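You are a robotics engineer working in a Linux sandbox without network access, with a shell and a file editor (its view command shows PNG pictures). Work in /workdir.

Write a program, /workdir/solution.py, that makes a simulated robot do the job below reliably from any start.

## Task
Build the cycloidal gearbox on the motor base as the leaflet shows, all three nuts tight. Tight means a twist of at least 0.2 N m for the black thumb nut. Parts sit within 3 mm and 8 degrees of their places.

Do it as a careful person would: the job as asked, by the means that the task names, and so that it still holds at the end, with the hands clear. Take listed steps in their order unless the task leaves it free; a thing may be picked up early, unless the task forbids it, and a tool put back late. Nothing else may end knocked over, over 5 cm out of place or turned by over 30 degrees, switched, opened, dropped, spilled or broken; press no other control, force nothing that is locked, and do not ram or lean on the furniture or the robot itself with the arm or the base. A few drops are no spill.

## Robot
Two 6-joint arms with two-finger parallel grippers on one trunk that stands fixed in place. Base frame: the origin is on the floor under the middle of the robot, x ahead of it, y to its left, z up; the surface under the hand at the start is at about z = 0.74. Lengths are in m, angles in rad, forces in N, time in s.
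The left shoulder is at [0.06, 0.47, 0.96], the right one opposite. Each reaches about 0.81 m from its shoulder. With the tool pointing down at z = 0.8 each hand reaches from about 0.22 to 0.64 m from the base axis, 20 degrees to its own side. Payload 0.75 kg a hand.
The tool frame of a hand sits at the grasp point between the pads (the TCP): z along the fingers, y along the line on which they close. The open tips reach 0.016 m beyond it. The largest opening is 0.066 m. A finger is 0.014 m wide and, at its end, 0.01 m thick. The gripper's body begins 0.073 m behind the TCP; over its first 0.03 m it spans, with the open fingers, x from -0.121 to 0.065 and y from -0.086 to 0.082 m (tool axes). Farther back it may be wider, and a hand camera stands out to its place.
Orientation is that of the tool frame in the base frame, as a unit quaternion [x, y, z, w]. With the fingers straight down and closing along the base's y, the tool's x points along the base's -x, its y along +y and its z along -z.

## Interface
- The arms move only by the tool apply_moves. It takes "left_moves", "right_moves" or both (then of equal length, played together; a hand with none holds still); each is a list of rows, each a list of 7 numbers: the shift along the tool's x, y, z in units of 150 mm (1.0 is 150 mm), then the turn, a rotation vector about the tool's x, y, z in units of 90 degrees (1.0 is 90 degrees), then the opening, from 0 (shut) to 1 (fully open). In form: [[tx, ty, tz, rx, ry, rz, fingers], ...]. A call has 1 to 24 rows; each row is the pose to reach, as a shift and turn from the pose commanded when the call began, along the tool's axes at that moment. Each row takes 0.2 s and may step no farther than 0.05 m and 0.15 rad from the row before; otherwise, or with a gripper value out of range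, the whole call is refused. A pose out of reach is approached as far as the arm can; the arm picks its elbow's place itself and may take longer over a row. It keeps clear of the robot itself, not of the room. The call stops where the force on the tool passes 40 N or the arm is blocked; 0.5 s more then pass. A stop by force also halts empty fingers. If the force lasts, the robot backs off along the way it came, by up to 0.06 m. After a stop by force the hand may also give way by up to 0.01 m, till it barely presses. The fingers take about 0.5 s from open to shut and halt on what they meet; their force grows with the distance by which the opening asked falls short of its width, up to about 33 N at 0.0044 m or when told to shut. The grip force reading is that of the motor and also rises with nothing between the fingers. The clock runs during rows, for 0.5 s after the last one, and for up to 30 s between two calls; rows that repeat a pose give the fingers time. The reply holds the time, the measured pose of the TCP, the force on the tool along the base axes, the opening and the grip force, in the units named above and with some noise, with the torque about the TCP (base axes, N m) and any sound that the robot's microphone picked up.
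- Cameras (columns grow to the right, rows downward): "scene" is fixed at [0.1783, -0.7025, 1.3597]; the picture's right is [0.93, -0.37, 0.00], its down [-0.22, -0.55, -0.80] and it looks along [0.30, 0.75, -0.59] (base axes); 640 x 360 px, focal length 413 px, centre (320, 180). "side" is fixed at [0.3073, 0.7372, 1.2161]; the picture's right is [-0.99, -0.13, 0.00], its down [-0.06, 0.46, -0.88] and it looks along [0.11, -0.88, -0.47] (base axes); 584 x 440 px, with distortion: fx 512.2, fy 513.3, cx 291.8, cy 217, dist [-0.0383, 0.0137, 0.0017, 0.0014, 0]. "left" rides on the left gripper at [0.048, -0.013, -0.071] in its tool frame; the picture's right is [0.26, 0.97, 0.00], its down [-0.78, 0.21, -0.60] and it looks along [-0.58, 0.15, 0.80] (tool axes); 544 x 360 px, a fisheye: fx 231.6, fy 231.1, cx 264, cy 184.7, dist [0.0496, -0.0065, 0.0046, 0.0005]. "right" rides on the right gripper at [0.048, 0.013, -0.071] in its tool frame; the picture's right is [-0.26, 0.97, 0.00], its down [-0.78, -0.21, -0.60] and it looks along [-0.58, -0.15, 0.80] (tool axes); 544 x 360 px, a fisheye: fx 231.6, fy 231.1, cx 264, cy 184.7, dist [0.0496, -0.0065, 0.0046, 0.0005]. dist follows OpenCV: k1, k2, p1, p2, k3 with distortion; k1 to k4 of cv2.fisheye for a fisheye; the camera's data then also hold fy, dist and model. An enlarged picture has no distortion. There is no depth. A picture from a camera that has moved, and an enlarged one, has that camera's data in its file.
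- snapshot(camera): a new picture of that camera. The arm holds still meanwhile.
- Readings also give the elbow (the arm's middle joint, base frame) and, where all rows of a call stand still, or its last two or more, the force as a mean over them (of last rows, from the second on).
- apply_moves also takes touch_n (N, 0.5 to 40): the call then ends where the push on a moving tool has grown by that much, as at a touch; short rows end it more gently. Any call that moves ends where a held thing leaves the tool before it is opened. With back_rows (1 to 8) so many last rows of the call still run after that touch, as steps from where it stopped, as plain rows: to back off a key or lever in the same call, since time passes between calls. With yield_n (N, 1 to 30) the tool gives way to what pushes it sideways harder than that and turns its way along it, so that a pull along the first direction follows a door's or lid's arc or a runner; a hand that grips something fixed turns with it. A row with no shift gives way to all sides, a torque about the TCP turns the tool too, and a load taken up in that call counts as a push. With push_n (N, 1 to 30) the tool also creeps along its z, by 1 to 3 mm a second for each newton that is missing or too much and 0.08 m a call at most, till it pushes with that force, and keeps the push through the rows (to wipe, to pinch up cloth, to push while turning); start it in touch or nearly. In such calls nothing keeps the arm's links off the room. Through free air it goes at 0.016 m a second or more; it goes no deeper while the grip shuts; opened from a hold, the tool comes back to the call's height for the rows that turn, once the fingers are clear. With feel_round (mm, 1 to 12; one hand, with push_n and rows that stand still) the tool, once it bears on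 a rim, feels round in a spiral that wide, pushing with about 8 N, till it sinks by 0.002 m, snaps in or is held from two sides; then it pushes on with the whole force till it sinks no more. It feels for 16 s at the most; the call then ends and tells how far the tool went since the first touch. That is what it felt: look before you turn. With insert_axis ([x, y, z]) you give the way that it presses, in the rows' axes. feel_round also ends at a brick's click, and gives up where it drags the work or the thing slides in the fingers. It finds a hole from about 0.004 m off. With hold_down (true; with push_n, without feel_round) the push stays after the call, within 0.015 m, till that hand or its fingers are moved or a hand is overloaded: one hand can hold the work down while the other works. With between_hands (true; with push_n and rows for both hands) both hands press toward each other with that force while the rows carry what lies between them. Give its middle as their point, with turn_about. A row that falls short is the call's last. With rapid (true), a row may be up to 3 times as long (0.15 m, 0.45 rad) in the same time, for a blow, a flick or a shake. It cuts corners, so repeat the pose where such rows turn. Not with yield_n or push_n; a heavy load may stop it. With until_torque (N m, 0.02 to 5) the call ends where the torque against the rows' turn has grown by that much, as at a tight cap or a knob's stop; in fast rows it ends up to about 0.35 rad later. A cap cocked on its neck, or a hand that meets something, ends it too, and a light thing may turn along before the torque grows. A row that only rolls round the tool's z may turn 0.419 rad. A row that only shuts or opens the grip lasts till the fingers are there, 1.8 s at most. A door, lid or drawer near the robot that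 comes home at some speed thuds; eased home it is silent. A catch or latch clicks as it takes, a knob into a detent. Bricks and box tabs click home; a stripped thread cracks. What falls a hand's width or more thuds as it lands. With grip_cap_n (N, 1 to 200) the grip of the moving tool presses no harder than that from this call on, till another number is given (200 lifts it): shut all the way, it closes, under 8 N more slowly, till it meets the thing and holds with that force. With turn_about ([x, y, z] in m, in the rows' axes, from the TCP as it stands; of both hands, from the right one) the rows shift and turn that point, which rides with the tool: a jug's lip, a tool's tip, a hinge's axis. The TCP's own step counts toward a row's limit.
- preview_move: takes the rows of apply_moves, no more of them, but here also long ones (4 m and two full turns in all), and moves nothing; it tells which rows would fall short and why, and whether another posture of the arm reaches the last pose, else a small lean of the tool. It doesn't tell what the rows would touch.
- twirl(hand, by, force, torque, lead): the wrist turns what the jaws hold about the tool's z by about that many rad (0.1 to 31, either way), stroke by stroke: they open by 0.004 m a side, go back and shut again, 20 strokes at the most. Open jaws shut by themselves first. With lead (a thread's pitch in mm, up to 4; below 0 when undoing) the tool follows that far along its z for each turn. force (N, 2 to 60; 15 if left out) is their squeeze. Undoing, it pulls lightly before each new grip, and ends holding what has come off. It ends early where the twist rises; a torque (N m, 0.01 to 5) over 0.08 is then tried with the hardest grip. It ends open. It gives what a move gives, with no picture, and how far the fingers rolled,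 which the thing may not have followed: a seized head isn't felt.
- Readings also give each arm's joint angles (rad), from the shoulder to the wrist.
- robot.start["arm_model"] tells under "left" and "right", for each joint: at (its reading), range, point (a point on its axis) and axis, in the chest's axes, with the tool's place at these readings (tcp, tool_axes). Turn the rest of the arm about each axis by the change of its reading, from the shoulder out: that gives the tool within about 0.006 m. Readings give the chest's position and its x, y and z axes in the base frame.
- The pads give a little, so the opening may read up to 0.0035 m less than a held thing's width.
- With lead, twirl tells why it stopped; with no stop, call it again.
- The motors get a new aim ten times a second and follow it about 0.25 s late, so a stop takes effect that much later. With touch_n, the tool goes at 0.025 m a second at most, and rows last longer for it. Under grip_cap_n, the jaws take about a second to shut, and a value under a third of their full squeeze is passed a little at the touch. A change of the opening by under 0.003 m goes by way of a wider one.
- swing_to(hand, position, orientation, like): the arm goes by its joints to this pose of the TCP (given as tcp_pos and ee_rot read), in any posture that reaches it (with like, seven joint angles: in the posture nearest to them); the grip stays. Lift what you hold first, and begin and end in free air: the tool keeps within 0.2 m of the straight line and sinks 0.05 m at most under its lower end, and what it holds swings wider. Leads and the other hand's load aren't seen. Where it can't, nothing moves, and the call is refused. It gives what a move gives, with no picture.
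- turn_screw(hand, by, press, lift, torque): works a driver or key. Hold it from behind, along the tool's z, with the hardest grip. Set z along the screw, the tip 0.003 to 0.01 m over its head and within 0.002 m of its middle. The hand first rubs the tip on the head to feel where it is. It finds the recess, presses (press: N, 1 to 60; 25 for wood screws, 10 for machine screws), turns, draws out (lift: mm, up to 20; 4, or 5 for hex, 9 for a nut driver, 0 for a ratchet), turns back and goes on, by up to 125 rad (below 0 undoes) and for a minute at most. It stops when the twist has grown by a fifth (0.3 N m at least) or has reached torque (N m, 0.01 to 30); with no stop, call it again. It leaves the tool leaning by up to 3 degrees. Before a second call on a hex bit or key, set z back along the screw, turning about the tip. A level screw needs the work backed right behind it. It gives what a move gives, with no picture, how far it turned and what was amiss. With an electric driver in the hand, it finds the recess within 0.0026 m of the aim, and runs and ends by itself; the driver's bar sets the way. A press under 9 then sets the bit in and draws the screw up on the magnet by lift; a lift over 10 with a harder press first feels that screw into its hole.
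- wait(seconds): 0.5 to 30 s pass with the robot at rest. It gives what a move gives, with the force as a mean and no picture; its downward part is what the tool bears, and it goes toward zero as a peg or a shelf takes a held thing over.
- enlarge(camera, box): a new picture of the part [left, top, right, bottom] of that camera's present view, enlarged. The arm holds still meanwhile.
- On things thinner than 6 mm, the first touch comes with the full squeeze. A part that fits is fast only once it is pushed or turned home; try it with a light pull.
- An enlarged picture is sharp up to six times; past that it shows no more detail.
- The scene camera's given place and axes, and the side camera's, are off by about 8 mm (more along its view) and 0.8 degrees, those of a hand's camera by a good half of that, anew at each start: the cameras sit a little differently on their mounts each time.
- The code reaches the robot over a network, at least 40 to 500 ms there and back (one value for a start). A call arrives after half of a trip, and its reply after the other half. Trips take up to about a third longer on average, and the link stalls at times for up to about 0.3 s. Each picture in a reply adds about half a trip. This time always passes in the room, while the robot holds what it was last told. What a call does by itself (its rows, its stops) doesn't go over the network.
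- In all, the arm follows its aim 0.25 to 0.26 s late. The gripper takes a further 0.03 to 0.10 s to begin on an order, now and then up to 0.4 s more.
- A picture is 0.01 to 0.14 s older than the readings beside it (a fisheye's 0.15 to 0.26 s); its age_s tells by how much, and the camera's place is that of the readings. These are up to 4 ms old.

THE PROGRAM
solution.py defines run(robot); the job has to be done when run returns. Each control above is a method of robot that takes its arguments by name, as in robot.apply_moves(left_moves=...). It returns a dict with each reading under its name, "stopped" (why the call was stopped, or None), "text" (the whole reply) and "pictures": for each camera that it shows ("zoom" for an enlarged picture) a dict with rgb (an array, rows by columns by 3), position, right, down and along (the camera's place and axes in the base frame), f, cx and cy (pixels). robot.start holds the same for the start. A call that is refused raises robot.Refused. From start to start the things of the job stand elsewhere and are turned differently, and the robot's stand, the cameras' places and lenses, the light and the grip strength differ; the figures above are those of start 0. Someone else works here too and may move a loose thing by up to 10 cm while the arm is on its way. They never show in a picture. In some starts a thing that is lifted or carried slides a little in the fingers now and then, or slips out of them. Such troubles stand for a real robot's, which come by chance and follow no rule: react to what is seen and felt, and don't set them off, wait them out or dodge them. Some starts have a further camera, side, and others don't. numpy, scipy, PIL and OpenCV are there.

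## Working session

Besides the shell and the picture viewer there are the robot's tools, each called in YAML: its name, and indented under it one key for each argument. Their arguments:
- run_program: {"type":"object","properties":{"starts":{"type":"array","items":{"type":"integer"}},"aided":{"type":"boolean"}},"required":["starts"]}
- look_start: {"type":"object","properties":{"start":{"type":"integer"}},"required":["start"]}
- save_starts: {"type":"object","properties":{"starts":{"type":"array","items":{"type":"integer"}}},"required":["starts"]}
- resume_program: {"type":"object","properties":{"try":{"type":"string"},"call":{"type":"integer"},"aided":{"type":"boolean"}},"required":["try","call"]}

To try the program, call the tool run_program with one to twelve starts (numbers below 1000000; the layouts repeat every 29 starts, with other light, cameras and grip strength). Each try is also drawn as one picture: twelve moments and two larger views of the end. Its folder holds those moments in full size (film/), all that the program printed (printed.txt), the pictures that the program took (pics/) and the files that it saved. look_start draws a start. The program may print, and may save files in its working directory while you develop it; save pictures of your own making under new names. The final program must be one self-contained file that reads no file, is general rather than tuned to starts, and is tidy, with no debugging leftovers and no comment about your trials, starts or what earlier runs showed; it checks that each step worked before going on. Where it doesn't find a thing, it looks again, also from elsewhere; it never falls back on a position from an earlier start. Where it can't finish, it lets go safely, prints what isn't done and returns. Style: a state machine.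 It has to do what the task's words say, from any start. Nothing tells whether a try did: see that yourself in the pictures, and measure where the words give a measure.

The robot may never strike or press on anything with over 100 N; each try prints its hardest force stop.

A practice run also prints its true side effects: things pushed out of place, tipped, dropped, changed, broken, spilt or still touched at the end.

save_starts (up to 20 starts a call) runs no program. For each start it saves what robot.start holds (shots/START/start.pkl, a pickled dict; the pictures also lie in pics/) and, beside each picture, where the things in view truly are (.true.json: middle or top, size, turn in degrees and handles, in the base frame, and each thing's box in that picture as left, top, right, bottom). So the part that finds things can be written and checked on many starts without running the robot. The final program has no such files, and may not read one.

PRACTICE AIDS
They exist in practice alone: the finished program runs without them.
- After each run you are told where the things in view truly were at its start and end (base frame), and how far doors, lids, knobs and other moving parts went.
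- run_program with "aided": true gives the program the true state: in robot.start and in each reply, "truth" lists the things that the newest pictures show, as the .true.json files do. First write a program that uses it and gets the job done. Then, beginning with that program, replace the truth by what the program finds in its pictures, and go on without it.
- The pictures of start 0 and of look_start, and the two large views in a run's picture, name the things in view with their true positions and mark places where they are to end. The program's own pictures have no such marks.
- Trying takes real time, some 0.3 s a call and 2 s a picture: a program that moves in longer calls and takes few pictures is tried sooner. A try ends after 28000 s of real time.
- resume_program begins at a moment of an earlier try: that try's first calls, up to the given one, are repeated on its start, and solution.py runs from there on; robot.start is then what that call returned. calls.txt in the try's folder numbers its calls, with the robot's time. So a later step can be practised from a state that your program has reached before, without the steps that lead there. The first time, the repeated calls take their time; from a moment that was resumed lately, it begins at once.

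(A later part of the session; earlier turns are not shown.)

```bash
cd /workdir; cat src/e_find.py src/f_plan.py
```

```text
# ---------------------------------------------------------------- finding things

def find_ring(view):
    """Looks all over a view for the base's ring of seven dark holes."""
    step = 0.002
    plane = np.stack(np.meshgrid(np.arange(0.15, 0.8, step), np.arange(-0.45, 0.45, step), TABLE + PLATE,
                                 indexing="ij"), -1)[:, :, 0]
    pixels = view.project(plane)
    top = view.sample(view.tones(), pixels).mean(-1)
    dark = np.clip(cv2.GaussianBlur(top, (0, 0), 4) - cv2.GaussianBlur(top, (0, 0), 1.3), -0.1, 0.15) * view.shows(pixels)
    dark -= cv2.GaussianBlur(dark, (0, 0), 4)
    rings = []
    for size in (0.92, 0.96, 1.0, 1.04, 1.08):
        for yaw in np.arange(-4, 5) * 2 * np.pi / 63:
            holes = np.round(HOLES @ rot_z(yaw)[:2, :2].T * size * MM / step).astype(int)
            darkness = np.array([np.roll(dark, -hole, (0, 1)) for hole in holes])
            darkness = darkness.mean(0) - 0.7 * darkness.std(0)
            middle = plane.reshape(-1, 3)[darkness.argmax()]
            rings.append((darkness.max(), Pose(view.pose.p + (middle - view.pose.p) / size, rot_z(yaw))))
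    return max(rings, key=lambda found: found[0])[1]


def fit_base(view, ring):
    """The ring of holes is the same after a seventh of a turn: the posts tell which turn is right."""
    fits = [Fit(BASE, [view], ring @ Pose(R=rot_z(k * 2 * np.pi / 7)), [0.01] * 3 + [0.06] * 3, (2.5, 2, 1.5, 1, 0.7, 0.4))
            for k in range(7)]
    return max(fits, key=lambda fit: fit.score)


def fit_roughly_known(view, shape, guesses, reach):
    """Fits the base within reach of one of some guesses."""
    guess = scan(shape, [view], guesses, grid(reach, 0.003), 0.003)[0]
    guess = Fit(shape, [view], guess, [0.01] * 3 + [0.05] * 3, (3, 2.5, 2, 1.5, 1, 0.7)).pose
    return Fit(shape, [view], guess, [0.005] * 3 + [0.03] * 3, (0.7, 0.4, 0.25))


def fit_gearbox(view, shape, guess, solids):
    """Fits the base with all that is on it. Where it fits badly or has moved, it is also sought round about."""
    def refined(pose):
        return Fit(shape, [view], pose, [0.004] * 3 + [0.015] * 3, (2.5, 2, 1.5, 1, 0.6, 0.3, 0.2), solids)

    near = refined(guess)
    if near.score > 0.55 and length(near.pose.p - guess.p) < 0.003:
        return near
    turns = [guess @ Pose(R=rot_z(angle)) for angle in np.arange(-5, 6) * 0.04]
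    far = refined(scan(shape, [view], turns, grid(0.015, 0.002), 0.0015, solids)[0])
    return far if far.score > near.score + 0.01 else near


def find_fingers(arm):
    """Fits the fingertips in their own hand's camera."""
    view = arm.photograph((arm.tool(UP * 0.012), arm.width / 2 + 0.014))
    view.pose = arm.mount()
    view.covered[:] = 0
    shape = fingers_shape(arm.width)
    shifts = np.concatenate([grid(0.014, 0.001) + [0, 0, z] for z in np.arange(-0.018, 0.019, 0.0015)])
    guess = scan(shape, [view], [Pose()], shifts, 0.001)[0]
    return view, Fit(shape, [view], guess, [0.005] * 3 + [0.01] * 3, (1, 0.6, 0.3, 0.2))


def fit_resting(view, thing, reach, solids):
    """Fits a part that rests within reach of where it is thought to be."""
    shape, turns = thing.kind.shape, thing.kind.spins(0.07)
    spread = np.array([0.003, 0.003, 0.002, 0.01, 0.01, 0.001])
    pose = scan(shape, [view], [thing.pose], grid(reach, 0.001), 0.001, solids)[0]
    if len(turns) > 1:
        pose = Fit(shape, [view], pose, spread, (1, 0.6), solids).pose
        pose = scan(shape, [view], [pose @ spin for spin in turns], grid(0.001, 0.0005), 0.0004, solids)[0]
        spread[5] = 0.1
    return Fit(shape, [view], pose, spread, (1, 0.6, 0.3, 0.15), solids)


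def fit_gripped(view, kind, tool, held, solids):
    """Fits a part between the fingers. It can only have slid, or swung about the line on which they close."""
    axis = held.R[:, 2] * [1, 0, 1] / length(held.R[::2, 2])
    guess = tool @ Pose(held.p * [1, 0, 1], turn(np.cross(held.R[:, 2], axis)) @ held.R)
    axes = tool.R @ np.array([np.cross([0, 1, 0], axis), [0, 1, 0], axis]).T
    spread = np.array([0.002, 0.0004, 0.002, 0.01, 0.04, 0.05 if kind.symmetry else 0.001])
    prior = np.kron(np.eye(2), axes) @ np.diag(spread ** -2) @ np.kron(np.eye(2), axes).T
    pivot = Pose(UP * kind.grip_height)
    swung = [(guess @ pivot).nudged(np.r_[0, 0, 0, axes[:, 1] * angle]) @ pivot.inverse() for angle in np.arange(-9, 10) * 0.07]
    slid = scan(kind.shape, [view], swung, grid(0.01, 0.001)[:, [0, 2, 1]] @ axes.T, 0.0007, solids)[0]
    still, moved = (Fit(kind.shape, [view], pose, prior, (1.5, 1, 0.6, 0.3, 0.15), solids) for pose in (guess, slid))
    return moved if moved.score > still.score + 0.05 else still


def fit_seated(view, kind, seat, solids):
    """Fits a part that is on its seat, or stuck somewhere above it."""
    pose = scan(kind.shape, [view], [seat], np.arange(-0.008, 0.03, 0.0005)[:, None] * seat.R[:, 2], 0.0005, solids)[0]
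    spread = [0.0003, 0.0003, 0.002, 0.01, 0.01, 0.02 if kind.symmetry else 0.001]
    return Fit(kind.shape, [view], pose, spread, (1, 0.6, 0.3, 0.2), solids)


class TableTop:
    """What some views show on the table. Their median, seen from straight above, tells where to look closer."""

    STEP = 0.002
    WOOD = np.array([0.23, 0.01, -0.35])

    def __init__(self, views, station, solids):
        self.views, self.solids = views, solids
        xs, ys = np.arange(-0.215, 0.255, self.STEP), np.arange(-0.345, 0.395, self.STEP)
        self.places = np.stack(np.meshgrid(station[0] + xs, station[1] + ys, TABLE + 0.013, indexing="ij"), -1)[:, :, 0]
        layers = []
        for view in views:
            pixels = view.project(self.places)
            seen = view.shows(pixels) & (length(self.places - view.pose.p) < 0.55)
            seen[seen] = ~hidden(self.places[seen], view.pose.p, solids[:1])
            tones = view.sample(view.tones(), pixels)
            layers.append(np.ma.array(tones - np.median(tones[seen], 0), mask=np.repeat(~seen, 3)))
        self.tones = np.ma.median(np.ma.array(layers), 0).filled(0).astype(np.float32)

    def wood(self):
        """Points on top of the roller holder."""
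        mask = np.uint8(length(self.tones - self.WOOD) < 0.22)
        for operation in (cv2.MORPH_CLOSE, cv2.MORPH_OPEN):
            mask = cv2.morphologyEx(mask, operation, np.ones((9, 9)), borderValue=0)
        return self.places[::3, ::3][cv2.dilate(mask, np.ones((3, 3)))[::3, ::3] > 0] + UP * 0.005

    def spots(self, kind):
        """Places that have this kind's tint and stand out to all sides, the most marked first."""
        tones = cv2.GaussianBlur(self.tones, (0, 0), kind.grip_width / 3 / self.STEP)
        tinted = tones @ kind.tint / (kind.tint @ kind.tint)
        shifts = np.round(polar((kind.radius + 0.011) / self.STEP, np.arange(6) * np.pi / 6)).astype(int)
        around = [(np.roll(tinted, shift, (0, 1)) + np.roll(tinted, -shift, (0, 1))) / 2 for shift in shifts]
        marked = np.float32(tinted - np.sort(around, 0)[-2:].mean(0))
        peaks = (marked == cv2.dilate(marked, np.ones((9, 9)))) & (marked > 0.08)
        peaks &= length(tones - kind.tint) < max(0.6, 0.5 * length(kind.tint))
        return self.places[peaks][np.argsort(-marked[peaks])]

    def match(self, kind, spot):
        """The pose near a spot at which a part's edges show best, and how clearly."""
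        views = [view for view in self.views
                 if view.shows(view.project(spot[None]))[0] and not hidden(spot[None], view.pose.p, self.solids)[0]]
        views = sorted(views, key=lambda view: length(view.pose.p - spot))[:6]
        poses = [Pose([*spot[:2], TABLE]) @ spin for spin in kind.spins(7 if kind is CAM else 0.15)]
        if not views:
            return poses[0], 0.0
        pose, score = scan(kind.shape, views, poses, grid(0.005 + kind.height / 5, 0.0015), 0.001, self.solids)
        return pose, score / kind.clarity

    def find(self, kind, count, taken, known, refuted, least):
        """Up to so many parts of a kind, away from the points that other things take.

        A known part counts as fairly clear. A place counts for less each time that a close look has refuted it."""
        spots = [spot for spot in self.spots(kind) if length(taken[:, :2] - spot[:2]).min() > 0.008]
        spots = spots[:count + 4 + int(0.09 / kind.radius)]
        matches, things = [(1.0, thing.pose) for thing in known if thing.kind is kind], []
        for pose, clarity in (self.match(kind, spot) for spot in spots):
            doubts = sum(other.kind is kind and length(other.pose.p - pose.p) < 0.012 for other in refuted)
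            matches.append((clarity * 0.75 ** doubts, pose))
        for clarity, pose in sorted(matches, key=lambda match: -match[0]):
            if clarity > least and all(length(pose.p - thing.pose.p) > kind.radius + 0.008 for thing in things):
                things.append(Thing(kind, pose))
        return things[:count]



# ---------------------------------------------------------------- room for the hand

def box_corners(xs, ys, zs):
    return np.array([[x, y, z] for x in xs for y in ys for z in zs]) * MM


# The fingers' rail, the camera, the housing opposite it, and the wrist.
BODY = [np.r_[box_corners((-20, 20), (-76, 76), (-72, -98)), box_corners((-36, 34), (-50, 50), (-94, -98))],
        box_corners((20, 67), (-24, 24), (-71, -95)), box_corners((-115, -30), (-28, 28), (-85, -135)),
        box_corners((-38, 32), (-32, 32), (-98, -240))]


class Room:
    """What stands at the station, as points."""

    def __init__(self, station, points):
        self.origin, self.points = np.r_[station[:2], TABLE], points

    def free_places(self, radius):
        """Places on the table that leave room round a part, the handiest first."""
        places = self.origin + grid(0.24, 0.02)
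        places = places[abs(places[:, 0] - self.origin[0] + 0.005) < 0.16 - radius / 2]
        gaps = np.array([length(self.points[:, :2] - place[:2]).min() for place in places]) - radius
        chosen = []
        for k in np.argsort(length(places[:, :2] - [0.33, 0]) - 5 * np.minimum(gaps, 0.04)):
            if gaps[k] > 0.015 and all(length(places[k] - other) > 0.07 for other in chosen):
                chosen.append(places[k])
        return chosen


class Hand:
    """The hand's bulk at one opening."""

    def __init__(self, width):
        pieces = [*finger_hulls(width), *BODY]
        planes = [np.unique(ConvexHull(piece).equations.round(6), axis=0) for piece in pieces]
        self.firsts = np.cumsum([0] + [len(faces) for faces in planes[:-1]])
        self.planes, self.corners = np.concatenate(planes), np.concatenate(pieces)

    def crowding(self, room, tool):
        """A cost that rises steeply as the hand nears a thing, the table or the station's bounds."""
        points = tool.inverse()(room.points)
        near = points[(abs(points - [-0.02, 0, -0.11]) < [0.11, 0.09, 0.14]).all(1)]
        ahead, aside, up = (tool(self.corners) - room.origin).T
        heights = near @ self.planes[:, :3].T + self.planes[:, 3]
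        things = np.maximum.reduceat(heights, self.firsts, 1).min(initial=min(up.min() + 0.004, 0.014))
        leaflet = (0.22 - ahead) * 0.87 + up * 0.5
        neighbours = np.maximum(0.35 - abs(aside), up - 0.22)
        bounds = min(leaflet.min(), neighbours.min())
        return np.exp(min(2 - things / 0.002, 9)) + np.exp(min(-1 - bounds / 0.015, 9))


# ---------------------------------------------------------------- choosing grips

HEADINGS = np.arange(36) * np.pi / 18
TILTS = np.arange(-2, 11) / 10
OPEN_BY, RELEASE_BY = 0.012, 0.005
REGRIP_COST = 1.5


def grip_on(kind, heading, tilt, rise=0.0):
    """The tool's pose in the axes of the part that it grips."""
    axes = leaning(heading, tilt)
    return Pose(UP * (kind.grip_height + 0.003 * abs(tilt) + rise) - axes @ TIP * MM, axes)


def spun(steps):
    return Pose(R=rot_z(HEADINGS[steps]))


class Stance:
    """A part at one pose, with the cost of each grip on it by arm, tilt and heading.

    onward is what it costs to go on from here, for each turn that the part may be put down in."""

    def __init__(self, arms, room, kind, pose, is_seat=False):
        self.room, self.pose, self.is_seat = room, pose, is_seat
        self.hand = Hand(kind.grip_width + (RELEASE_BY if is_seat else OPEN_BY))
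        grips = [[grip_on(kind, heading, tilt) for heading in HEADINGS] for tilt in TILTS]
        self.costs = np.array([[[self.cost(arm, grip) for grip in row] for row in grips] for arm in arms])
        self.onward = np.where(np.arange(len(HEADINGS)) * kind.symmetry % len(HEADINGS) == 0, 0, np.inf)

    def cost(self, arm, grip):
        tool = self.pose @ grip
        strain = arm.strain(tool)
        if strain == np.inf:
            return strain
        slant = np.arccos(np.clip(-tool.R[2, 2], -1, 1))
        poor_view = 2 * slant ** 2 + 2 * max(0, tool.R[2, 0]) + 25 * self.is_seat * max(0, slant - 0.4) ** 2
        return strain + 0.3 * arm.strain(tool.shifted(UP * 0.07)) + poor_view + self.hand.crowding(self.room, tool)

    def turned(self, steps):
        """The costs for the part turned by so many heading steps."""
        return np.roll(self.costs, -steps, -1)

    def prospects(self):
        """For each grip, the least cost of putting the part here and going on."""
        return np.min([self.turned(steps) + cost for steps, cost in enumerate(self.onward)], 0)


class Route:
    """Where a part may be carried: to its seat, or where that is awkward to a stop on the table for a new grip."""

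    def __init__(self, arms, room, kind, seat):
        self.arms, self.room, self.kind = arms, room, kind
        self.seat = Stance(arms, room, kind, seat, is_seat=True)
        self.ends, self.has_stops = [self.seat], False

    def add_stops(self):
        for place in [] if self.has_stops else self.room.free_places(self.kind.radius)[:6]:
            stop, prospects = Stance(self.arms, self.room, self.kind, Pose(place)), self.seat.prospects()
            stop.onward = [REGRIP_COST + min((stop.turned(k) + prospects).min(), 99) for k in range(len(HEADINGS))]
            self.ends.append(stop)
        self.has_stops = True

    def avoid_seat(self):
        self.add_stops()
        self.ends = [end for end in self.ends if not end.is_seat]

    def choose_grip(self, start, arm_there=None):
        """The arm and the grip to take the part with. An arm that is there already rather stays as it is."""
        if arm_there:
            axes = start.pose.R.T @ arm_there.tool.R
            start.costs += [[[0.1 * length(turn_of(leaning(heading, tilt) @ axes.T)) if arm is arm_there else 0.5
                              for heading in HEADINGS] for tilt in TILTS] for arm in self.arms]
        if (start.costs + self.seat.prospects()).min() > 3:
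            self.add_stops()
        ways = [(start.costs + end.turned(steps) + cost, end, steps) for end in self.ends for steps, cost in enumerate(end.onward)]
        costs, end, steps = min(ways, key=lambda way: way[0].min(), default=(np.array(np.inf), None, 0))
        if costs.min() == np.inf:
            raise Trouble("the %s is out of reach" % self.kind.name)
        which, row, column = np.unravel_index(costs.argmin(), costs.shape)
        arm, first = self.arms[which], np.array([HEADINGS[column], TILTS[row], 0.0])

        def total(x):
            grip = grip_on(self.kind, *x)
            return min(start.cost(arm, grip) + end.cost(arm, spun(steps) @ grip) + 200 * x[2], 1e5)

        highest = self.kind.height - self.kind.grip_height - 0.007
        best = minimize(total, first, method="Nelder-Mead", bounds=[(None, None), (None, None), (0, highest)],
                        options={"initial_simplex": first + np.r_[[[0, 0, 0]], np.diag([0.08, 0.05, highest / 2])], "maxfev": 80})
        if best.fun > 60:
            raise Trouble("there is no room to grip the %s" % self.kind.name)
        return arm, grip_on(self.kind, *best.x)

    def choose_goal(self, arm, grip):
        """For the grip as it turned out: the stance to go to, and the part's turn there."""
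        for _ in range(2):
            ways = [(end.cost(arm, spun(steps) @ grip) + cost, end, spun(steps))
                    for end in self.ends for steps, cost in enumerate(end.onward) if cost < np.inf]
            cost, end, spin = min(ways, key=lambda way: way[0], default=(np.inf, None, None))
            if cost < 5:
                break
            self.add_stops()
        if cost > 200:
            raise Trouble("there is no place to put the %s" % self.kind.name)
        return end, spin


class Spanner:
    """The arm, and its most upright poses, to turn a nut that will be tight at a point."""

    def __init__(self, arms, home):
        self.home = home
        self.arm, self.tilt = min(itertools.product(arms, np.arange(0, 0.6, 0.02)), key=self.cost)

    def cost(self, way):
        self.arm, self.tilt = way
        poses = [self.spinning().shifted(UP * 0.025), self.tightening(-0.7), self.tightening(0.7)]
        return sum(self.arm.strain(pose) for pose in poses) + 30 * self.tilt ** 2

    def pose(self, angle, grip_height, tip_height):
        """The tool's axis crosses the nut's at one height over its foot, and the fingertips are at another."""
        axes = leaning(self.arm.heading(self.home) - angle, self.tilt)
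        beyond = (grip_height - tip_height) / np.cos(self.tilt)
        return Pose(self.home + UP * grip_height + axes[:, 2] * (beyond - TIP[2] * MM), axes)

    def spinning(self):
        """For rolling the wrist, with the open fingers clear of the cover all round."""
        return self.pose(0, 0.0135, 0.0075 + 0.01 * self.tilt)

    def tightening(self, angle):
        """For a firm grip, turned clockwise about the nut's own axis."""
        return self.pose(angle, 0.0105, 0.004 + 0.005 * self.tilt)
```

```bash
cd /workdir; cat src/g_job.py
```

```text
# ---------------------------------------------------------------- the job

# Camera places for the left arm, mirrored for the right: to find the base, and from the base to learn the arm's errors.
FIRST_EYES = np.array([[0.2, 0.05, 1.1], [0.26, 0.16, 1.12], [0.24, -0.06, 1.08]])
ROUND_EYES = np.array([[-0.21, 0.19, 0.27], [-0.03, 0.3, 0.27], [0.11, 0.2, 0.26], [-0.13, -0.03, 0.2], [-0.06, 0.13, 0.17]])
# From the middle of the station, with the hand's heading and tilt: to look over the table.
TABLE_EYES = [([-0.11, 0.1, 0.28], 0.0, -0.12), ([0.03, 0.13, 0.28], 0.3, -0.05),
              ([0.08, 0.33, 0.28], -1.4, 0.0), ([-0.04, 0.33, 0.28], -1.7, 0.0)]
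SURE, LIKELY = 0.6, 0.42
SETBACKS_PER_PART = 8
NUT_OPENING, LONG_STROKE, SHORT_STROKE = 0.035, 5.35, np.linspace(-0.7, 0.7, 12)
# Readings of the twist on a nut in N m: it bears on the cover, it is tight.
BEARING, TIGHT = 0.15, 0.22


class Job:
    """The state machine. Each state is a method that returns the next one."""

    def __init__(self, robot):
        self.robot = robot
        self.arms = [Arm(robot, name) for name in ("right", "left")]
        self.steps = leaflet_steps()
        self.gearbox = base_shape()
        self.base = self.view = self.seen = self.station = self.holder = None
        self.views, self.loose, self.built, self.refuted, self.twists = [], [], [], [], []
        self.thing = self.seat = self.route = self.grip = self.held = self.goal = self.height = None
        self.unchecked = False
        self.setbacks = self.surveys = self.spun = 0

    def run(self, state=None):
        state = state or self.prepare
        while state:
            try:
                state = state()
            except (Trouble, self.robot.Refused) as trouble:
                print("Setback:", trouble)
                self.setbacks += 1
                state = self.recover if self.setbacks <= SETBACKS_PER_PART else self.give_up

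    # States: getting to know the station.

    def prepare(self):
        """Learns where the base is and how each arm errs."""
        for arm in self.arms:
            self.arm = arm
            arm.swing(arm.rest_pose())
            arm.parked = True
        for arm in self.arms:
            self.use(arm)
            self.calibrate_arm(arm)
            self.overlook(arm, self.base.p)
        self.station = self.base.p
        return self.take_stock

    def survey(self):
        """Finds the base again and looks over the table anew, each time from a little elsewhere."""
        self.surveys += 1
        self.views = []
        for arm in sorted(self.arms, key=lambda other: other is not self.arm):
            self.use(arm)
            arm.opening = 1.0
            for eye in ROUND_EYES[[0, 2]]:
                arm.travel(arm.gaze(self.base.p + eye * [1, arm.side, 1], self.base.p))
                self.views.append((arm, arm.photograph()))
                if len(self.views) == 1:
                    self.relocate_base(self.views[0][1])
            self.overlook(arm, self.station + np.r_[polar(0.025, 2.4 * self.surveys), 0])
        return self.take_stock

    def take_stock(self):
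        """Finds the parts that are still needed in the wide views."""
        top = TableTop([arm.register(view) for arm, view in self.views], self.station, placed(BASE_DRUMS, self.base))
        self.views, self.holder = [], top.wood()
        known = self.loose
        self.loose = [thing for thing in known if thing.pose.p[2] > TABLE + PLATE / 2]
        for kind in KINDS:
            wanted = sum(seat.kind is kind for step in self.steps for seat in step) - len(self.things(kind))
            if wanted > 0:
                on_table = [thing for thing in known if thing not in self.loose]
                self.loose += top.find(kind, wanted, self.room().points, on_table, self.refuted, 0.9 - 0.03 * self.setbacks)
        if self.unchecked and len(self.things(self.seat.kind)) < len(self.steps[0]):
            return self.revisit
        self.unchecked = False
        return self.choose

    # States: fetching a part.

    def choose(self):
        """Pairs the parts of the leaflet's next step with their seats, and takes the easiest pair."""
        if not self.steps:
            return self.finish
        seats = self.steps[0]
        kind = seats[0].kind
        things = self.things(kind)
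        if not things:
            raise Trouble("no %s is found" % kind.name)
        starts = [self.stance(thing) for thing in things]
        routes = [Route(self.arms, self.room(), kind, self.base @ seat.pose) for seat in seats]
        costs = np.array([[min((start.costs + route.seat.prospects()).min(), 6) + 0.01 * min(start.costs.min(), 99)
                           for route in routes] for start in starts])
        row, column = min(zip(*linear_sum_assignment(costs)), key=lambda pair: costs[pair])
        self.thing, self.seat, self.route = things[row], seats[column], routes[column]
        arm, self.grip = self.route.choose_grip(starts[row])
        self.use(arm)
        return self.approach

    def approach(self):
        """Looks at the part from just above. What that shows may call for another grip, and so another look."""
        for _ in range(3):
            self.arm.opening = (self.thing.kind.grip_width + OPEN_BY) / SPAN
            self.arm.travel(self.over_thing(max(0.02, 0.062 - self.thing.kind.height)))
            self.examine(0.015)
            arm, self.grip = self.route.choose_grip(self.stance(self.thing), self.arm)
            if arm is self.arm and length(self.over_thing(0).minus(arm.tool)[3:]) < 0.2:
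                return self.take
            self.use(arm)
        raise Trouble("the %s looks different from each side" % self.thing.kind.name)

    def take(self):
        arm, thing = self.arm, self.thing
        arm.go((self.over_thing(0.007), 0.05))
        self.examine(0.005)
        miss = arm.go((self.over_thing(0.005), 0.02), (thing.pose @ self.grip, 0.03))
        if length(miss[:3]) > 0.005:
            raise Trouble("the fingers do not get round the %s" % thing.kind.name)
        arm.set_width(0)
        self.loose.remove(thing)
        self.held = arm.tool.inverse() @ thing.pose
        arm.lift(0.04)
        return self.bring

    def bring(self):
        """Sees how the part lies in the fingers, and carries it to where that grip serves best."""
        self.check_hold()
        stance, spin = self.route.choose_goal(self.arm, self.held.inverse())
        if not stance.is_seat:
            self.goal = stance.pose @ spin
            self.arm.travel(self.holding(self.goal, 0.06))
            return self.set_down
        self.goal = self.seat.pose @ spin
        self.arm.travel(self.holding(self.base @ self.goal, max(0.066, self.seat.entry + 0.015) - self.goal.p[2]))
        return self.insert

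    def set_down(self):
        self.check_hold()
        self.arm.go((self.holding(self.goal, 0.012), 0.05))
        self.lower(self.goal, 0.01)
        self.loose.append(Thing(self.thing.kind, self.goal))
        self.let_go()
        return self.choose

    # States: building a part in.

    def insert(self):
        """Lines the part up with its seat by sight, and lowers it."""
        arm, height = self.arm, self.seat.entry - self.goal.p[2]
        arm.go((self.holding(self.sight() @ self.goal, height + 0.007), 0.025))
        seat, held = self.sight() @ self.goal, self.held
        arm.go((self.holding(seat, height + 0.003), 0.01))
        self.lower(seat, height + 0.003)
        seat = self.sight() @ self.goal
        short = max((seat.inverse() @ arm.tool @ way).p[2] for way in (held, self.held))
        self.held = held
        if short > self.seat.drop:
            raise Trouble("the %s stops %.0f mm short of its seat" % (self.thing.kind.name, short / MM))
        self.unchecked, self.spun, self.twists = True, 0, []
        self.let_go()
        return self.inspect

    def inspect(self):
        fit = self.measure()
        if self.height > self.goal.p[2] + 0.002:
            self.loose.append(Thing(self.seat.kind, fit.pose))
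            self.unchecked = False
            raise Trouble("the %s does not stay down on its seat" % self.seat.kind.name)
        return self.screw if self.seat.kind is NUT else self.complete

    def revisit(self):
        """Looks at a seat from another side, after a setback with its part."""
        stance = Stance(self.arms, self.room(), self.seat.kind, self.base @ self.goal, is_seat=True)
        costs = stance.costs + 0.5 * np.cos(HEADINGS - 2.1 * self.setbacks)
        which, row, column = np.unravel_index(costs.argmin(), costs.shape)
        self.use(self.arms[which])
        self.arm.opening = (self.seat.kind.grip_width + 2 * OPEN_BY) / SPAN
        self.arm.travel((stance.pose @ grip_on(self.seat.kind, HEADINGS[column], TILTS[row])).shifted(UP * 0.06))
        return self.inspect

    def screw(self):
        """Runs the nut down to the cover with long strokes of the wrist and a light grip."""
        spanner = self.approach_nut()
        arm, before = self.arm, self.height
        angle = 2 * np.pi * (self.goal.p[2] - NUT_HOME) / NUT_PITCH - self.spun
        count = int(max(angle, 2 * np.pi * (before - NUT_HOME - 0.0005) / NUT_PITCH) / LONG_STROKE)
        if count < 1:
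            return self.tighten
        arm.go((spanner.spinning().shifted(UP * 0.02), 0.03), (spanner.spinning(), 0.02))
        arm.steady()
        for stroke in range(count):
            arm.roll(-LONG_STROKE * (1 if stroke else 0.5))
            self.grip_nut(14)
            arm.roll(LONG_STROKE)
            self.spun += LONG_STROKE
            arm.set_width(NUT_OPENING)
        arm.roll(-LONG_STROKE / 2)
        arm.lift(0.025)
        self.measure()
        if before - self.height < 0.2 * (before - NUT_HOME - 0.001):
            raise Trouble("the nut does not run down its stud")
        return self.screw if self.height > NUT_HOME + 0.0015 else self.tighten

    def tighten(self):
        """Turns the nut a short stroke with the hardest grip, until the twist has stood high for a while."""
        spanner, highest = self.approach_nut(), max(self.twists, default=0)
        strain = np.clip(np.subtract(self.twists, BEARING), 0, 0.12).sum()
        if strain > 1 and highest >= TIGHT and self.height < NUT_HOME + 0.0015:
            print("A nut is tight, at a twist of %.2f N m." % highest)
            return self.complete
        if len(self.twists) > 12 * len(SHORT_STROKE):
            self.twists = []
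            raise Trouble("the nut does not get tight")
        arm, first = self.arm, spanner.tightening(SHORT_STROKE[0])
        arm.go((first.shifted(UP * 0.02), 0.1), (first, 0.02))
        arm.steady()
        self.grip_nut(200)
        for start, end in zip(SHORT_STROKE, SHORT_STROKE[1:]):
            rows = 4 if max(self.twists, default=0) > BEARING else 1
            arm.sweep([spanner.tightening(angle) for angle in np.linspace(start, end, rows + 1)])
            self.twists.append(arm.twist())
        arm.set_width(NUT_OPENING)
        arm.go((spanner.tightening(end).shifted(UP * 0.02), 0.05), (spanner.spinning().shifted(UP * 0.025), 0.1))
        return self.tighten

    def complete(self):
        pose = self.goal.shifted(UP * (NUT_HOME - self.goal.p[2])) if self.seat.kind is NUT else self.goal
        self.built.append(Thing(self.seat.kind, pose))
        self.gearbox.include(self.seat.kind.shape, pose)
        self.steps[0].remove(self.seat)
        self.steps = [step for step in self.steps if step]
        self.setbacks, self.unchecked = 0, False
        return self.choose

    # States: setbacks and the end.

    def recover(self):
        """Gets the hand clear and picks the job up where it stands."""
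        self.back_off()
        if self.station is None:
            return self.prepare
        if self.held:
            if self.setbacks % 3 == 0:
                self.route.avoid_seat()
            return self.bring
        return self.revisit if self.unchecked and self.setbacks % 3 else self.survey

    def give_up(self):
        for action in (self.back_off, self.put_aside, self.back_off, *(arm.park for arm in self.arms)):
            try:
                action()
            except (Trouble, self.robot.Refused) as trouble:
                print("While stopping:", trouble)
        print("Not done:", ", ".join("%d x %s" % (len(step), step[0].kind.name) for step in self.steps) or "clearing the hands")

    def finish(self):
        for arm in self.arms:
            self.arm = arm
            arm.park()
        print("The gearbox is built and its three nuts are tight.")

    # Looking.

    def calibrate_arm(self, arm):
        """Finds the base and sights it, and the fingers, from all round."""
        mirror = np.array([1, arm.side, 1])
        for eye in FIRST_EYES:
            arm.travel(arm.gaze(eye * mirror, self.base.p if self.base else [0.45, -0.03, 0.8], 0.15), 1.0)
            if not arm.sighted("fingers"):
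                self.learn(*find_fingers(arm), "fingers")
            self.views.append((arm, arm.photograph()))
            ring = find_ring(self.views[-1][1])
            view = arm.photograph((ring.p, 0.075))
            self.learn(view, fit_base(view, ring), "base")
            if arm.sighted("base"):
                break
        else:
            raise Trouble("the motor base is not found")
        for eye in ROUND_EYES:
            arm.travel(arm.gaze(self.base.p + eye * mirror, self.base.p))
            if arm.sighted("fingers") < 2:
                self.learn(*find_fingers(arm), "fingers")
            self.views.append((arm, arm.photograph()))
            view = arm.photograph((self.base.p, 0.085))
            self.learn(view, fit_roughly_known(view, BASE, [self.base], 0.04), "base")
        if arm.sighted("base") < 4 or not arm.sighted("fingers"):
            raise Trouble("the %s camera does not see well enough" % arm.name)

    def learn(self, view, fit, landmark):
        if fit.score > SURE and fit.count > (200 if landmark == "base" else 60):
            self.arm.note(view, fit, landmark)
            if landmark == "base":
                self.base = calibrate(self.arms, self.base or fit.pose)
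            else:
                calibrate([self.arm], self.base or Pose())

    def overlook(self, arm, middle):
        for eye, heading, tilt in TABLE_EYES:
            arm.travel(arm.eye_at(middle + np.multiply(eye, [1, arm.side, 1]), leaning(heading * arm.side, tilt)))
            self.views.append((arm, arm.photograph()))

    def relocate_base(self, wide_view):
        fit = fit_roughly_known(self.arm.photograph((self.base.p, 0.085)), self.gearbox, [self.base], 0.012)
        if fit.score < SURE:
            guess = scan(self.gearbox, [wide_view], [self.base], grid(0.13, 0.004), 0.003)[0]
            turns = [guess @ Pose(R=rot_z(angle)) for angle in np.arange(0, 2 * np.pi, 0.06)]
            moved = fit_roughly_known(self.arm.photograph((guess.p, 0.085)), self.gearbox, turns, 0.009)
            fit = moved if moved.score > fit.score + 0.05 else fit
        if fit.score < LIKELY:
            raise Trouble("the motor base is not found")
        self.base = standing(fit.pose.p, fit.pose.yaw)

    def examine(self, reach):
        thing = self.thing
        fit = fit_resting(self.arm.photograph(thing.ball(reach)), thing, reach, placed(self.gearbox.solids, self.base))
        if fit.score < 0.5:
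            self.loose.remove(thing)
            self.refuted.append(Thing(thing.kind, thing.pose))
            raise Trouble("the %s is not where it was seen" % thing.kind.name)
        thing.pose = Pose(fit.pose.p, rot_z(fit.pose.yaw))

    def check_hold(self, view=None):
        """Makes sure that the part is still in the fingers, and measures how it lies there."""
        arm, kind = self.arm, self.thing.kind
        if not arm.grips(kind.grip_width):
            raise Trouble("the %s is not in the fingers" % kind.name)
        view = view or arm.photograph(Thing(kind, arm.tool @ self.held).ball(0.01))
        fit = fit_gripped(view, kind, arm.tool, self.held, placed(self.gearbox.solids, self.base))
        if fit.score < LIKELY:
            raise Trouble("the %s is not seen in the fingers" % kind.name)
        self.held = arm.tool.inverse() @ fit.pose

    def sight(self):
        """Takes one picture of the gearbox and of what the hand holds. Returns the base's pose in it."""
        arm, balls, solids = self.arm, [(self.base.p + UP * 0.01, 0.062)], []
        if self.held:
            balls.append(Thing(self.thing.kind, arm.tool @ self.held).ball(0.0))
        self.view = arm.photograph(*balls)
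        if self.held:
            self.check_hold(self.view)
            solids = placed(self.thing.kind.shape.solids + np.array([0, 0, 0.0015, 0, 0]), arm.tool @ self.held)
        fit = fit_gearbox(self.view, self.gearbox, self.base, solids)
        if fit.score < LIKELY:
            raise Trouble("the base is not where it was seen")
        self.base = standing(fit.pose.p, fit.pose.yaw)
        return fit.pose

    def measure(self):
        """Fits the part on its seat, and so finds its height over the base."""
        self.seen = self.sight()
        fit = fit_seated(self.view, self.seat.kind, self.seen @ self.goal, placed(self.gearbox.solids, self.seen))
        if fit.score < LIKELY:
            raise Trouble("the %s is not seen on its seat" % self.seat.kind.name)
        self.height = self.seen.inverse()(fit.pose.p)[2]
        return fit

    # Helpers.

    def things(self, kind):
        return [thing for thing in self.loose if thing.kind is kind]

    def room(self, without=None):
        on_base = np.concatenate([rings(BASE_DRUMS), *(thing.points() for thing in self.built)])
        loose = [thing.points() for thing in self.loose if thing is not without]
        return Room(self.station, np.concatenate([self.base(on_base), self.holder, *loose]))

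    def stance(self, thing):
        return Stance(self.arms, self.room(without=thing), thing.kind, thing.pose)

    def use(self, arm):
        """Only one arm is over the table at a time."""
        if arm is not self.arm:
            self.arm.park()
        self.arm = arm

    def over_thing(self, clearance):
        """The gripping pose, raised till the fingertips are so far over the part."""
        tool = self.thing.pose @ self.grip
        return tool.shifted(UP * (self.thing.points()[:, 2].max() + clearance - tool(TIP * MM)[2]))

    def holding(self, pose, height):
        """The tool's pose that holds the part so far over a pose."""
        return pose @ Pose(UP * height) @ self.held.inverse()

    def lower(self, pose, height):
        """Lowers the part from a height to a little under a pose, in short stages as long as it follows."""
        for stage in np.linspace(height, -0.003, int((height + 0.003) / 0.007) + 2)[1:]:
            if self.arm.go((self.holding(pose, stage), 0.015))[2] > 0.005:
                return

    def let_go(self):
        kind, self.held = self.thing.kind, None
        self.arm.set_width(kind.grip_width + RELEASE_BY)
        self.arm.lift(kind.height - kind.grip_height + 0.025)

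    def approach_nut(self):
        """Goes over the nut on its stud and measures it. Returns the way to turn it."""
        home = [*self.goal.p[:2], NUT_HOME]
        spanner = Spanner(self.arms, self.base(home))
        self.use(spanner.arm)
        self.arm.opening = NUT_OPENING / SPAN
        self.arm.travel(spanner.spinning().shifted(UP * 0.025))
        self.measure()
        spanner.home = self.seen(home)
        return spanner

    def grip_nut(self, force):
        self.arm.set_width(0, force)
        if not self.arm.grips(NUT.grip_width):
            raise Trouble("the fingers do not close on the nut")

    def back_off(self):
        """Lets go of anything but a part that is being carried, and raises the hand."""
        arm = self.arm
        arm.read(self.robot.wait(seconds=0.5))
        if self.held and not arm.grips(self.thing.kind.grip_width):
            self.held = None
        if not self.held and arm.opening == 0:
            arm.set_width(arm.width + 0.008)
        arm.withdraw()

    def put_aside(self):
        if self.held:
            self.route.avoid_seat()
            stance, spin = self.route.choose_goal(self.arm, self.held.inverse())
            self.arm.travel(self.holding(stance.pose @ spin, 0.06))
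            self.arm.go((self.holding(stance.pose @ spin, -0.002), 0.03))
            self.let_go()


def run(robot):
    Job(robot).run()
```

```bash
cd /workdir; cat devlog.py z0.py z3.py ed.py dev.py show.py past.py tr.py q7.py sv.py
```

```text
# ---- development only
import pickle as _pickle, time as _time, traceback as _tb, os as _os
np.set_printoptions(suppress=True,precision=4,linewidth=200)
class Logged:
    def __init__(s,robot):
        s.r=robot; s.start=robot.start; s.Refused=robot.Refused; s.log=[('start',{},s.strip(robot.start),0)]; s.notes=[]; s.t0=_time.time(); s.truth={}; s.see(robot.start)
    def see(s,r):
        t=r.get('truth') or []
        if isinstance(t,dict): t=t.get('things',[])
        s.last_truth=t or getattr(s,'last_truth',[])
    def strip(s,r):
        r=dict(r)
        if r.get('pictures'): r['pictures']={k:{a:b for a,b in p.items() if a!='rgb'} for k,p in r['pictures'].items()}
        return r
    def __getattr__(s,name):
        if name.startswith('__'): raise AttributeError(name)
        def f(**k):
            try: r=getattr(s.r,name)(**k)
            except s.Refused as e:
                s.log.append((name,k,{'refused':str(e)},_time.time()-s.t0)); raise
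            s.see(r); s.log.append((name,k,s.strip(r),_time.time()-s.t0)); return r
        return f
    def n(s): return len(s.log)-1
    def keep(s,**k): s.notes.append(dict(n=s.n(),**k))
    def save(s): open('log.pkl','wb').write(_dumps((s.log,s.notes)))
    def checkpoint(s,job,name=None): open('ck_%s.pkl'%(name or s.n()),'wb').write(_dumps(job)); s.save()
class _P(_pickle.Pickler):
    def persistent_id(s,o):
        if isinstance(o,Logged): return ('robot',)
        if isinstance(o,Kind): return ('g',o.name.upper())
        if isinstance(o,type) and globals().get(o.__name__) is o and o.__module__==Pose.__module__: return ('g',o.__name__)
def _dumps(x):
    import io; b=io.BytesIO(); _P(b,2).dump(x); return b.getvalue()
def _loads(path,robot=None,G=None):
    class U(_pickle.Unpickler):
        def persistent_load(s,i): return robot if i[0]=='robot' else (G or globals()).get(i[1],Job)
    return U(open(path,'rb')).load()
LOGGED=None; _LINES=[]; _print=print; _VERBOSE=True
def say(*a,end=' '): _LINES.append(' '.join(str(x) for x in a)+end)
def _mm(v): return '('+','.join('%.1f'%x for x in np.atleast_1d(v)*1e3)+')'
def print(*a,**k):
    if LOGGED: say('\n***',*a); _print(LOGGED.n(),*a,**k)
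    else: _print(*a,**k)
def run(robot):
    global LOGGED
    LOGGED=r=Logged(robot)
    try: main(r)
    except Exception: print(_tb.format_exc()[-1500:])
    finally: r.save(); print('calls',r.n(),'real %.0f s'%(_time.time()-r.t0)); open('trace.txt','w').write(''.join(_LINES))
def _wrap(owner,name,after=None,before=None):
    old=getattr(owner,name) if owner else globals()[name]
    def new(*a,**k):
        if LOGGED and before: before(*a,**k)
        out=old(*a,**k)
        if LOGGED and after: after(out,*a,**k)
        return out
    new.__name__=name
    setattr(owner,name,new) if owner else globals().__setitem__(name,new)
_wrap(Arm,'photograph',lambda v,s,*a:setattr(v,'call',s.robot.n()))
def _note(tag,v,shape,pose,score,solids=()): LOGGED.keep(tag=tag,call=v.call,view=(v.pose,v.q,v.width,v.turn,cv2.imencode('.png',v.covered)[1]),items=[(shape,pose)],score=score,solids=solids)
_wrap(Job,'learn',before=lambda s,v,f,l:say(l[0]+'%.2f/%d'%(f.score,f.count)))
_wrap(None,'fit_resting',lambda f,v,t,reach,so:(say('look %.2f'%f.score,_mm(f.pose.minus(t.pose)[[0,1,2,5]])),_note('look',v,t.kind,f.pose,f.score,so)))
_wrap(None,'fit_gripped',lambda f,v,k,tool,held,so:(say('hand %.2f'%f.score,_mm((tool.inverse()@f.pose).minus(held)[[0,1,2,4,5]])),_note('hand',v,k,f.pose,f.score,so)))
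_wrap(None,'fit_seated',lambda f,v,k,seat,so:(say('seated %.2f'%f.score,_mm(f.pose.minus(seat)[[0,1,2,5]])),_note('seated',v,k,f.pose,f.score,so)))
def _gearbox(f,v,sh,g,so): _note('base',v,None,f.pose,f.score); say('base %.2f/%d'%(f.score,f.count),_mm(f.pose.minus(g)[[0,1,2,5]]))
_wrap(None,'fit_gearbox',_gearbox)
_wrap(Job,'sight',lambda out,s:s.held and say('off',_mm((out.inverse()@s.arm.tool@s.held).minus(s.goal))))
_wrap(Arm,'go',lambda m,s,*a:say('go',_mm(m[:3])))
_wrap(Arm,'set_width',lambda m,s,*a:say('w%.1f'%(s.width*1e3)))
_wrap(Arm,'twist',lambda m,s:say('T%.0f'%(m*100)))
_wrap(Route,'choose_grip',lambda o,s,st,*a:say('plan',o[0].name,'tilt %.2f cost %.1f'%(np.arccos(-o[1].R[2,2]),st.cost(*o))))
_wrap(Route,'choose_goal',lambda o,s,arm,g:say('seat' if o[0].is_seat else 'stop','%.1f'%o[0].cost(arm,o[1]@g)))
def _state(name):
    def before(s):
        if name in ('choose','screw','recover'):
            keep=s.route,s.view; s.route,s.view=(None if name=='choose' else s.route),None; LOGGED.checkpoint(s); s.route,s.view=keep; open('trace.txt','w').write(''.join(_LINES))
        say('\n%s%d t%.0f %s'%('' if name=='choose' else '  ',LOGGED.n(),_time.time()-LOGGED.t0,name))
        if name=='approach': say(s.thing.kind.name,s.thing.pose.p[:2].round(3))
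    _wrap(Job,name,(lambda o,s:say([(t.kind.name[:2],*t.pose.p[:2].round(3).tolist()) for t in s.loose])) if name=='take_stock' else None,before)
for _n in 'prepare survey take_stock choose approach take bring set_down insert inspect revisit screw tighten recover give_up finish'.split(): _state(_n)
def resumed(r,path):
    j=_loads(path,r)
    for a in j.arms: a.read({**r.start,'stopped':None})
    return j
def main(r):
    Job(r).run()
class X(Job):
    extra=0
    def yaw(s):
        T=s.robot.last_truth; p=(s.base@s.seat.pose).p
        n=[t for t in T if 'nut' in t['name'] and length(np.array(t['centre'][:2])-p[:2])<0.025]; c=[t for t in T if 'cover' in t['name']]
        return (n[0]['yaw']-c[0]['yaw'],n[0]['centre'][2],c[0]['yaw']) if n and c else (0,0,0)
    def measure(s):
        f=Job.measure(s)
        if s.seat.kind is NUT:
            y=s.yaw()
            if not s.spun: s.y0=y[0]
            say('PAST',(s.y0-y[0]+180)%360-180,y[1:])
        return f
    def complete(s):
        if s.seat.kind is NUT and not s.setbacks:
            mode=len(s.steps[0]); arm=s.arm; say('\nEXTRA',mode,'F',max(l[2].get(arm.name+'_gripper_force',0) for l in s.robot.log[-30:]))
            for k in range(2):
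                sp=s.approach_nut(); say('tilt',sp.tilt)
                if mode==3:
                    s.twists=[0.2]; Job.tighten(s); continue
                g=sp.spinning() if sp.tilt>0.1 else sp.tightening(0)
                arm.go((g.shifted(UP*0.02),0.05),(g,0.02)); arm.steady(); arm.roll(-1.8); s.grip_nut(200)
                if mode==2: arm.roll(3.6)
                else:
                    try: arm.play([np.r_[0,0,0,0,0,1.2*min(k+1,3)] for k in range(4)],[0]*4,rapid=True); arm.aim=arm.aim+np.eye(6)[5]*3.6
                    except s.robot.Refused as e: say(e); arm.roll(3.6)
                arm.set_width(NUT_OPENING); arm.roll(-1.8); arm.lift(0.025)
            s.approach_nut()
        return Job.complete(s)
    def choose(s):
        if s.steps and s.setbacks>=3 and not s.things(s.steps[0][0].kind):
            print('SKIP',s.steps[0][0].kind.name); s.steps[0].pop(); s.steps=[x for x in s.steps if x]; s.setbacks=0; return s.choose
        return Job.choose(s)
def main(r):
    X(r).run()
def sub(p,old,new,count=1):
    s=open(p).read(); assert s.count(old)>=1,(p,old); open(p,'w').write(s.replace(old,new,count))
def between(p,a,b,new):
    s=open(p).read(); i=s.index(a); k=s.index(b,i) if b else len(s); open(p,'w').write(s[:i]+new+s[k:])
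A,B,C,D,E_,F,G=['src/'+n+'.py' for n in 'a_core b_vision c_shapes d_arm e_find f_plan g_job'.split()]
import pickle,glob,os,sys,time
for f in sorted(glob.glob('/workdir/src/[a-h]_*.py')): exec(compile(open(f).read(),f,'exec'))
exec(open('/workdir/devlog.py').read())
from mont import mont
np.set_printoptions(suppress=True,precision=4,linewidth=200)
def draw(view,items,k=1,g=0.7,solids=()):
    im=(255*(view.rgb[:,:,::-1]/255.)**g).astype(np.uint8); im=cv2.resize(im,None,fx=k,fy=k,interpolation=cv2.INTER_CUBIC)
    for n,(shape,pose) in enumerate(items):
        for u in outline_in(view,shape,pose,solids)[1]: cv2.circle(im,tuple(np.round(((u+.5)*k-.5)*16).astype(int).tolist()),14,[(0,0,255),(0,255,255),(255,255,0),(255,0,255)][n%4],-1,cv2.LINE_AA,4)
    return im
def crop(im,view,p,r,k=1,size=500):
    u=(view.project(p)+.5)*k; R=r*view.scale(p)*k
    return cv2.warpAffine(im,np.array([[size/2/R,0,size/2-u[0]*size/2/R],[0,size/2/R,size/2-u[1]*size/2/R]]),(size,size),flags=cv2.INTER_LINEAR)
def load(run):
    d=glob.glob(f'/workdir/runs/{run:03d}_*')[0] if isinstance(run,int) else run
    log,notes=_loads(d+'/log.pkl'); fs=sorted(glob.glob(d+'/pics/*.png'),key=lambda f:int(os.path.basename(f).split('_')[0])); 
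    first=[f for f in fs if os.path.basename(f).startswith('000_')]; rest=fs[len(fs)-sum(len(l[2].get('pictures') or {}) for l in log[1:]):]; i=0
    for n,(name,k,r,t) in enumerate(log):
        for cam,p in (r.get('pictures') or {}).items():
            if n==0: p['file']=d+f'/pics/000_{cam}.png'
            else: p['file']=rest[i]; i+=1
    return log,notes
def pic(log,n,cam=None):
    P=log[n][2]['pictures']; p=dict(P[cam] if cam else list(P.values())[0]); p['rgb']=cv2.imread(p['file'])[:,:,::-1]; return p
loads=_loads

def noted(run,tags=None):
    log,notes=load(run); out=[]
    for n in notes:
        if 'view' in n and (tags is None or n['tag'] in tags):
            k=n['n']
            while not log[k][2].get('pictures'): k-=1
            v=View(pic(log,k),n['view'][0]); v.q,v.width,v.turn=n['view'][1:4]; v.note=n; v.call=k
            if len(n['view'])>4: v.covered=cv2.imdecode(n['view'][4],0)
            out.append(v)
    return out
def shot(v,size=400,items=None,r=None,k=2):
    items=items or [(getattr(s,'shape',s),p) for s,p in v.note['items']]
    kind,p=v.note['items'][-1]; h=getattr(kind,'height',0); r=r or max(getattr(kind,'radius',.068),h/2)*1.25
    im=crop(draw(v,items,k),v,p(UP*h/2),r,k,size); cv2.putText(im,'%d %s'%(v.call,v.note['tag']),(2,12),0,.45,(0,255,255)); return im
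if 'Job' not in globals():
    class Job: pass
import sys,re
# show.py run lo hi [width]
w=int(sys.argv[4]) if len(sys.argv)>4 else 330
on=False
for l in open('runs/'+sys.argv[1]+'/trace.txt'):
    m=re.match(r'\s*(\d+) t\d+ ',l)
    if m: on=int(sys.argv[2])<=int(m.group(1))<=int(sys.argv[3])
    if on: print(re.sub(r' t\d+ ',' ',l.rstrip(),count=1)[:w])
import sys,re
for f in sys.argv[1:]:
    print(f); s=open(f+'/trace.txt').read(); o=[]
    for m in re.finditer(r'PAST (\S+) \(([^,]*), ([^)]*)\)|EXTRA (\d) F (\S+)|tilt (\S+) go|approach nut|\*\*\* ([^\n]*)|((?:T-?\d+ )+)|tilt (\S+) w|tilt (\S+) \n',s):
        if m.group(1): o.append('%d'%float(m.group(1)))
        elif m.group(4): o.append('| EXTRA%s F%s'%(m.group(4),m.group(5)))
        elif m.group(0)=='approach nut': o.append('\n')
        elif m.group(7): o.append('!' if 'Setback' in m.group(7) and 'PAST' in s[:m.start()] else '')
        elif m.group(8): T=[int(x[1:]) for x in m.group(8).split()]; o.append('[%d %d %d]'%(min(T),sum(T)/len(T),max(T)))
    print(' '.join(x for x in o if x))
from dev import *
def calls(run,ck,lo,hi,first=0):
    log,notes=load(run); j=loads(ck)
    for n in range(lo,min(hi,len(log))):
        name,k,r,t=log[n]
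        h=[x for x in ('left','right') if x+'_moves' in k or k.get('hand')==x]
        if not h or 'refused' in r: print(n,name,r.get('refused','')); continue
        h=h[0]; a=[x for x in j.arms if x.name==h][0]
        a.read({**r,'stopped':None}); T=j.base.inverse()@a.tool
        print(n,name[:5],h[0],{x.replace(h+'_',''):(len(y) if isinstance(y,list) else y) for x,y in k.items() if x not in('hand','position','orientation','like')},'t%.0f'%t,r['t'],(T.p*1e3).round(1),'tilt %.2f'%np.arccos(-T.R[2,2]),a.q.round(2),'w%.1f'%(a.width*1e3),r[h+'_contact_force'],r[h+'_ft_torque'],r.get('stopped') or '')
    return log,notes,j
if __name__=='__main__': calls(sys.argv[1],sys.argv[2],int(sys.argv[3]),int(sys.argv[4]))
from dev import *
run='runs/'+sys.argv[1]; lo,hi=int(sys.argv[2]),int(sys.argv[3]); tags=sys.argv[4].split(',') if len(sys.argv)>4 else ['look','hand','seated']
V=[v for v in noted(run,tags) if lo<=v.call<=hi]
mont([shot(v,320,r=max(0.032,v.note['items'][-1][0].radius*1.3)) for v in V],'/tmp/a.png',min(5,len(V)))
from dev import *
def views(run,ck,lo,hi):
    log,notes=load(run); j=loads(run+'/ck_%d.pkl'%ck); V=[]
    for n in range(lo,hi+1):
        name,k,r,t=log[n]
        if name=='snapshot':
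            a=[x for x in j.arms if x.name==k['camera']][0]
            m=n
            while a.name+'_joint angles' not in log[m][2]: m-=1
            a.read({**log[m][2],'stopped':None})
            v=View(pic(log,n),Pose()); v.q,v.width,v.turn=a.q,a.width,np.zeros(3); v.call=n; V.append(a.register(v))
    return j,V
def topim(top): return np.clip(np.exp(top.tones)*130,0,255).astype(np.uint8)[:,:,::-1].copy()
if __name__=='__main__':
    ims=[]
    for ck,lo,hi in ((62,1,62),(381,350,381),(413,382,413)):
        j,V=views('runs/035_start0',ck,lo,hi); top=TableTop(V,j.station,placed(BASE_DRUMS,j.base)); ims.append(cv2.resize(topim(top),None,fx=2,fy=2))
        sp=top.spots(ROLLER); taken=np.r_[j.base(rings(BASE_DRUMS)),top.wood(),*[t.points() for t in j.loose if t.kind is not ROLLER]]
        sp=[s for s in sp if length(taken[:,:2]-s[:2]).min()>0.008]
        print(len(V),len(sp),[(*s[:2].round(3).tolist(),round(top.match(ROLLER,s)[1],2)) for s in sp[:24]])
    mont(ims,'/tmp/a.png',2)
```

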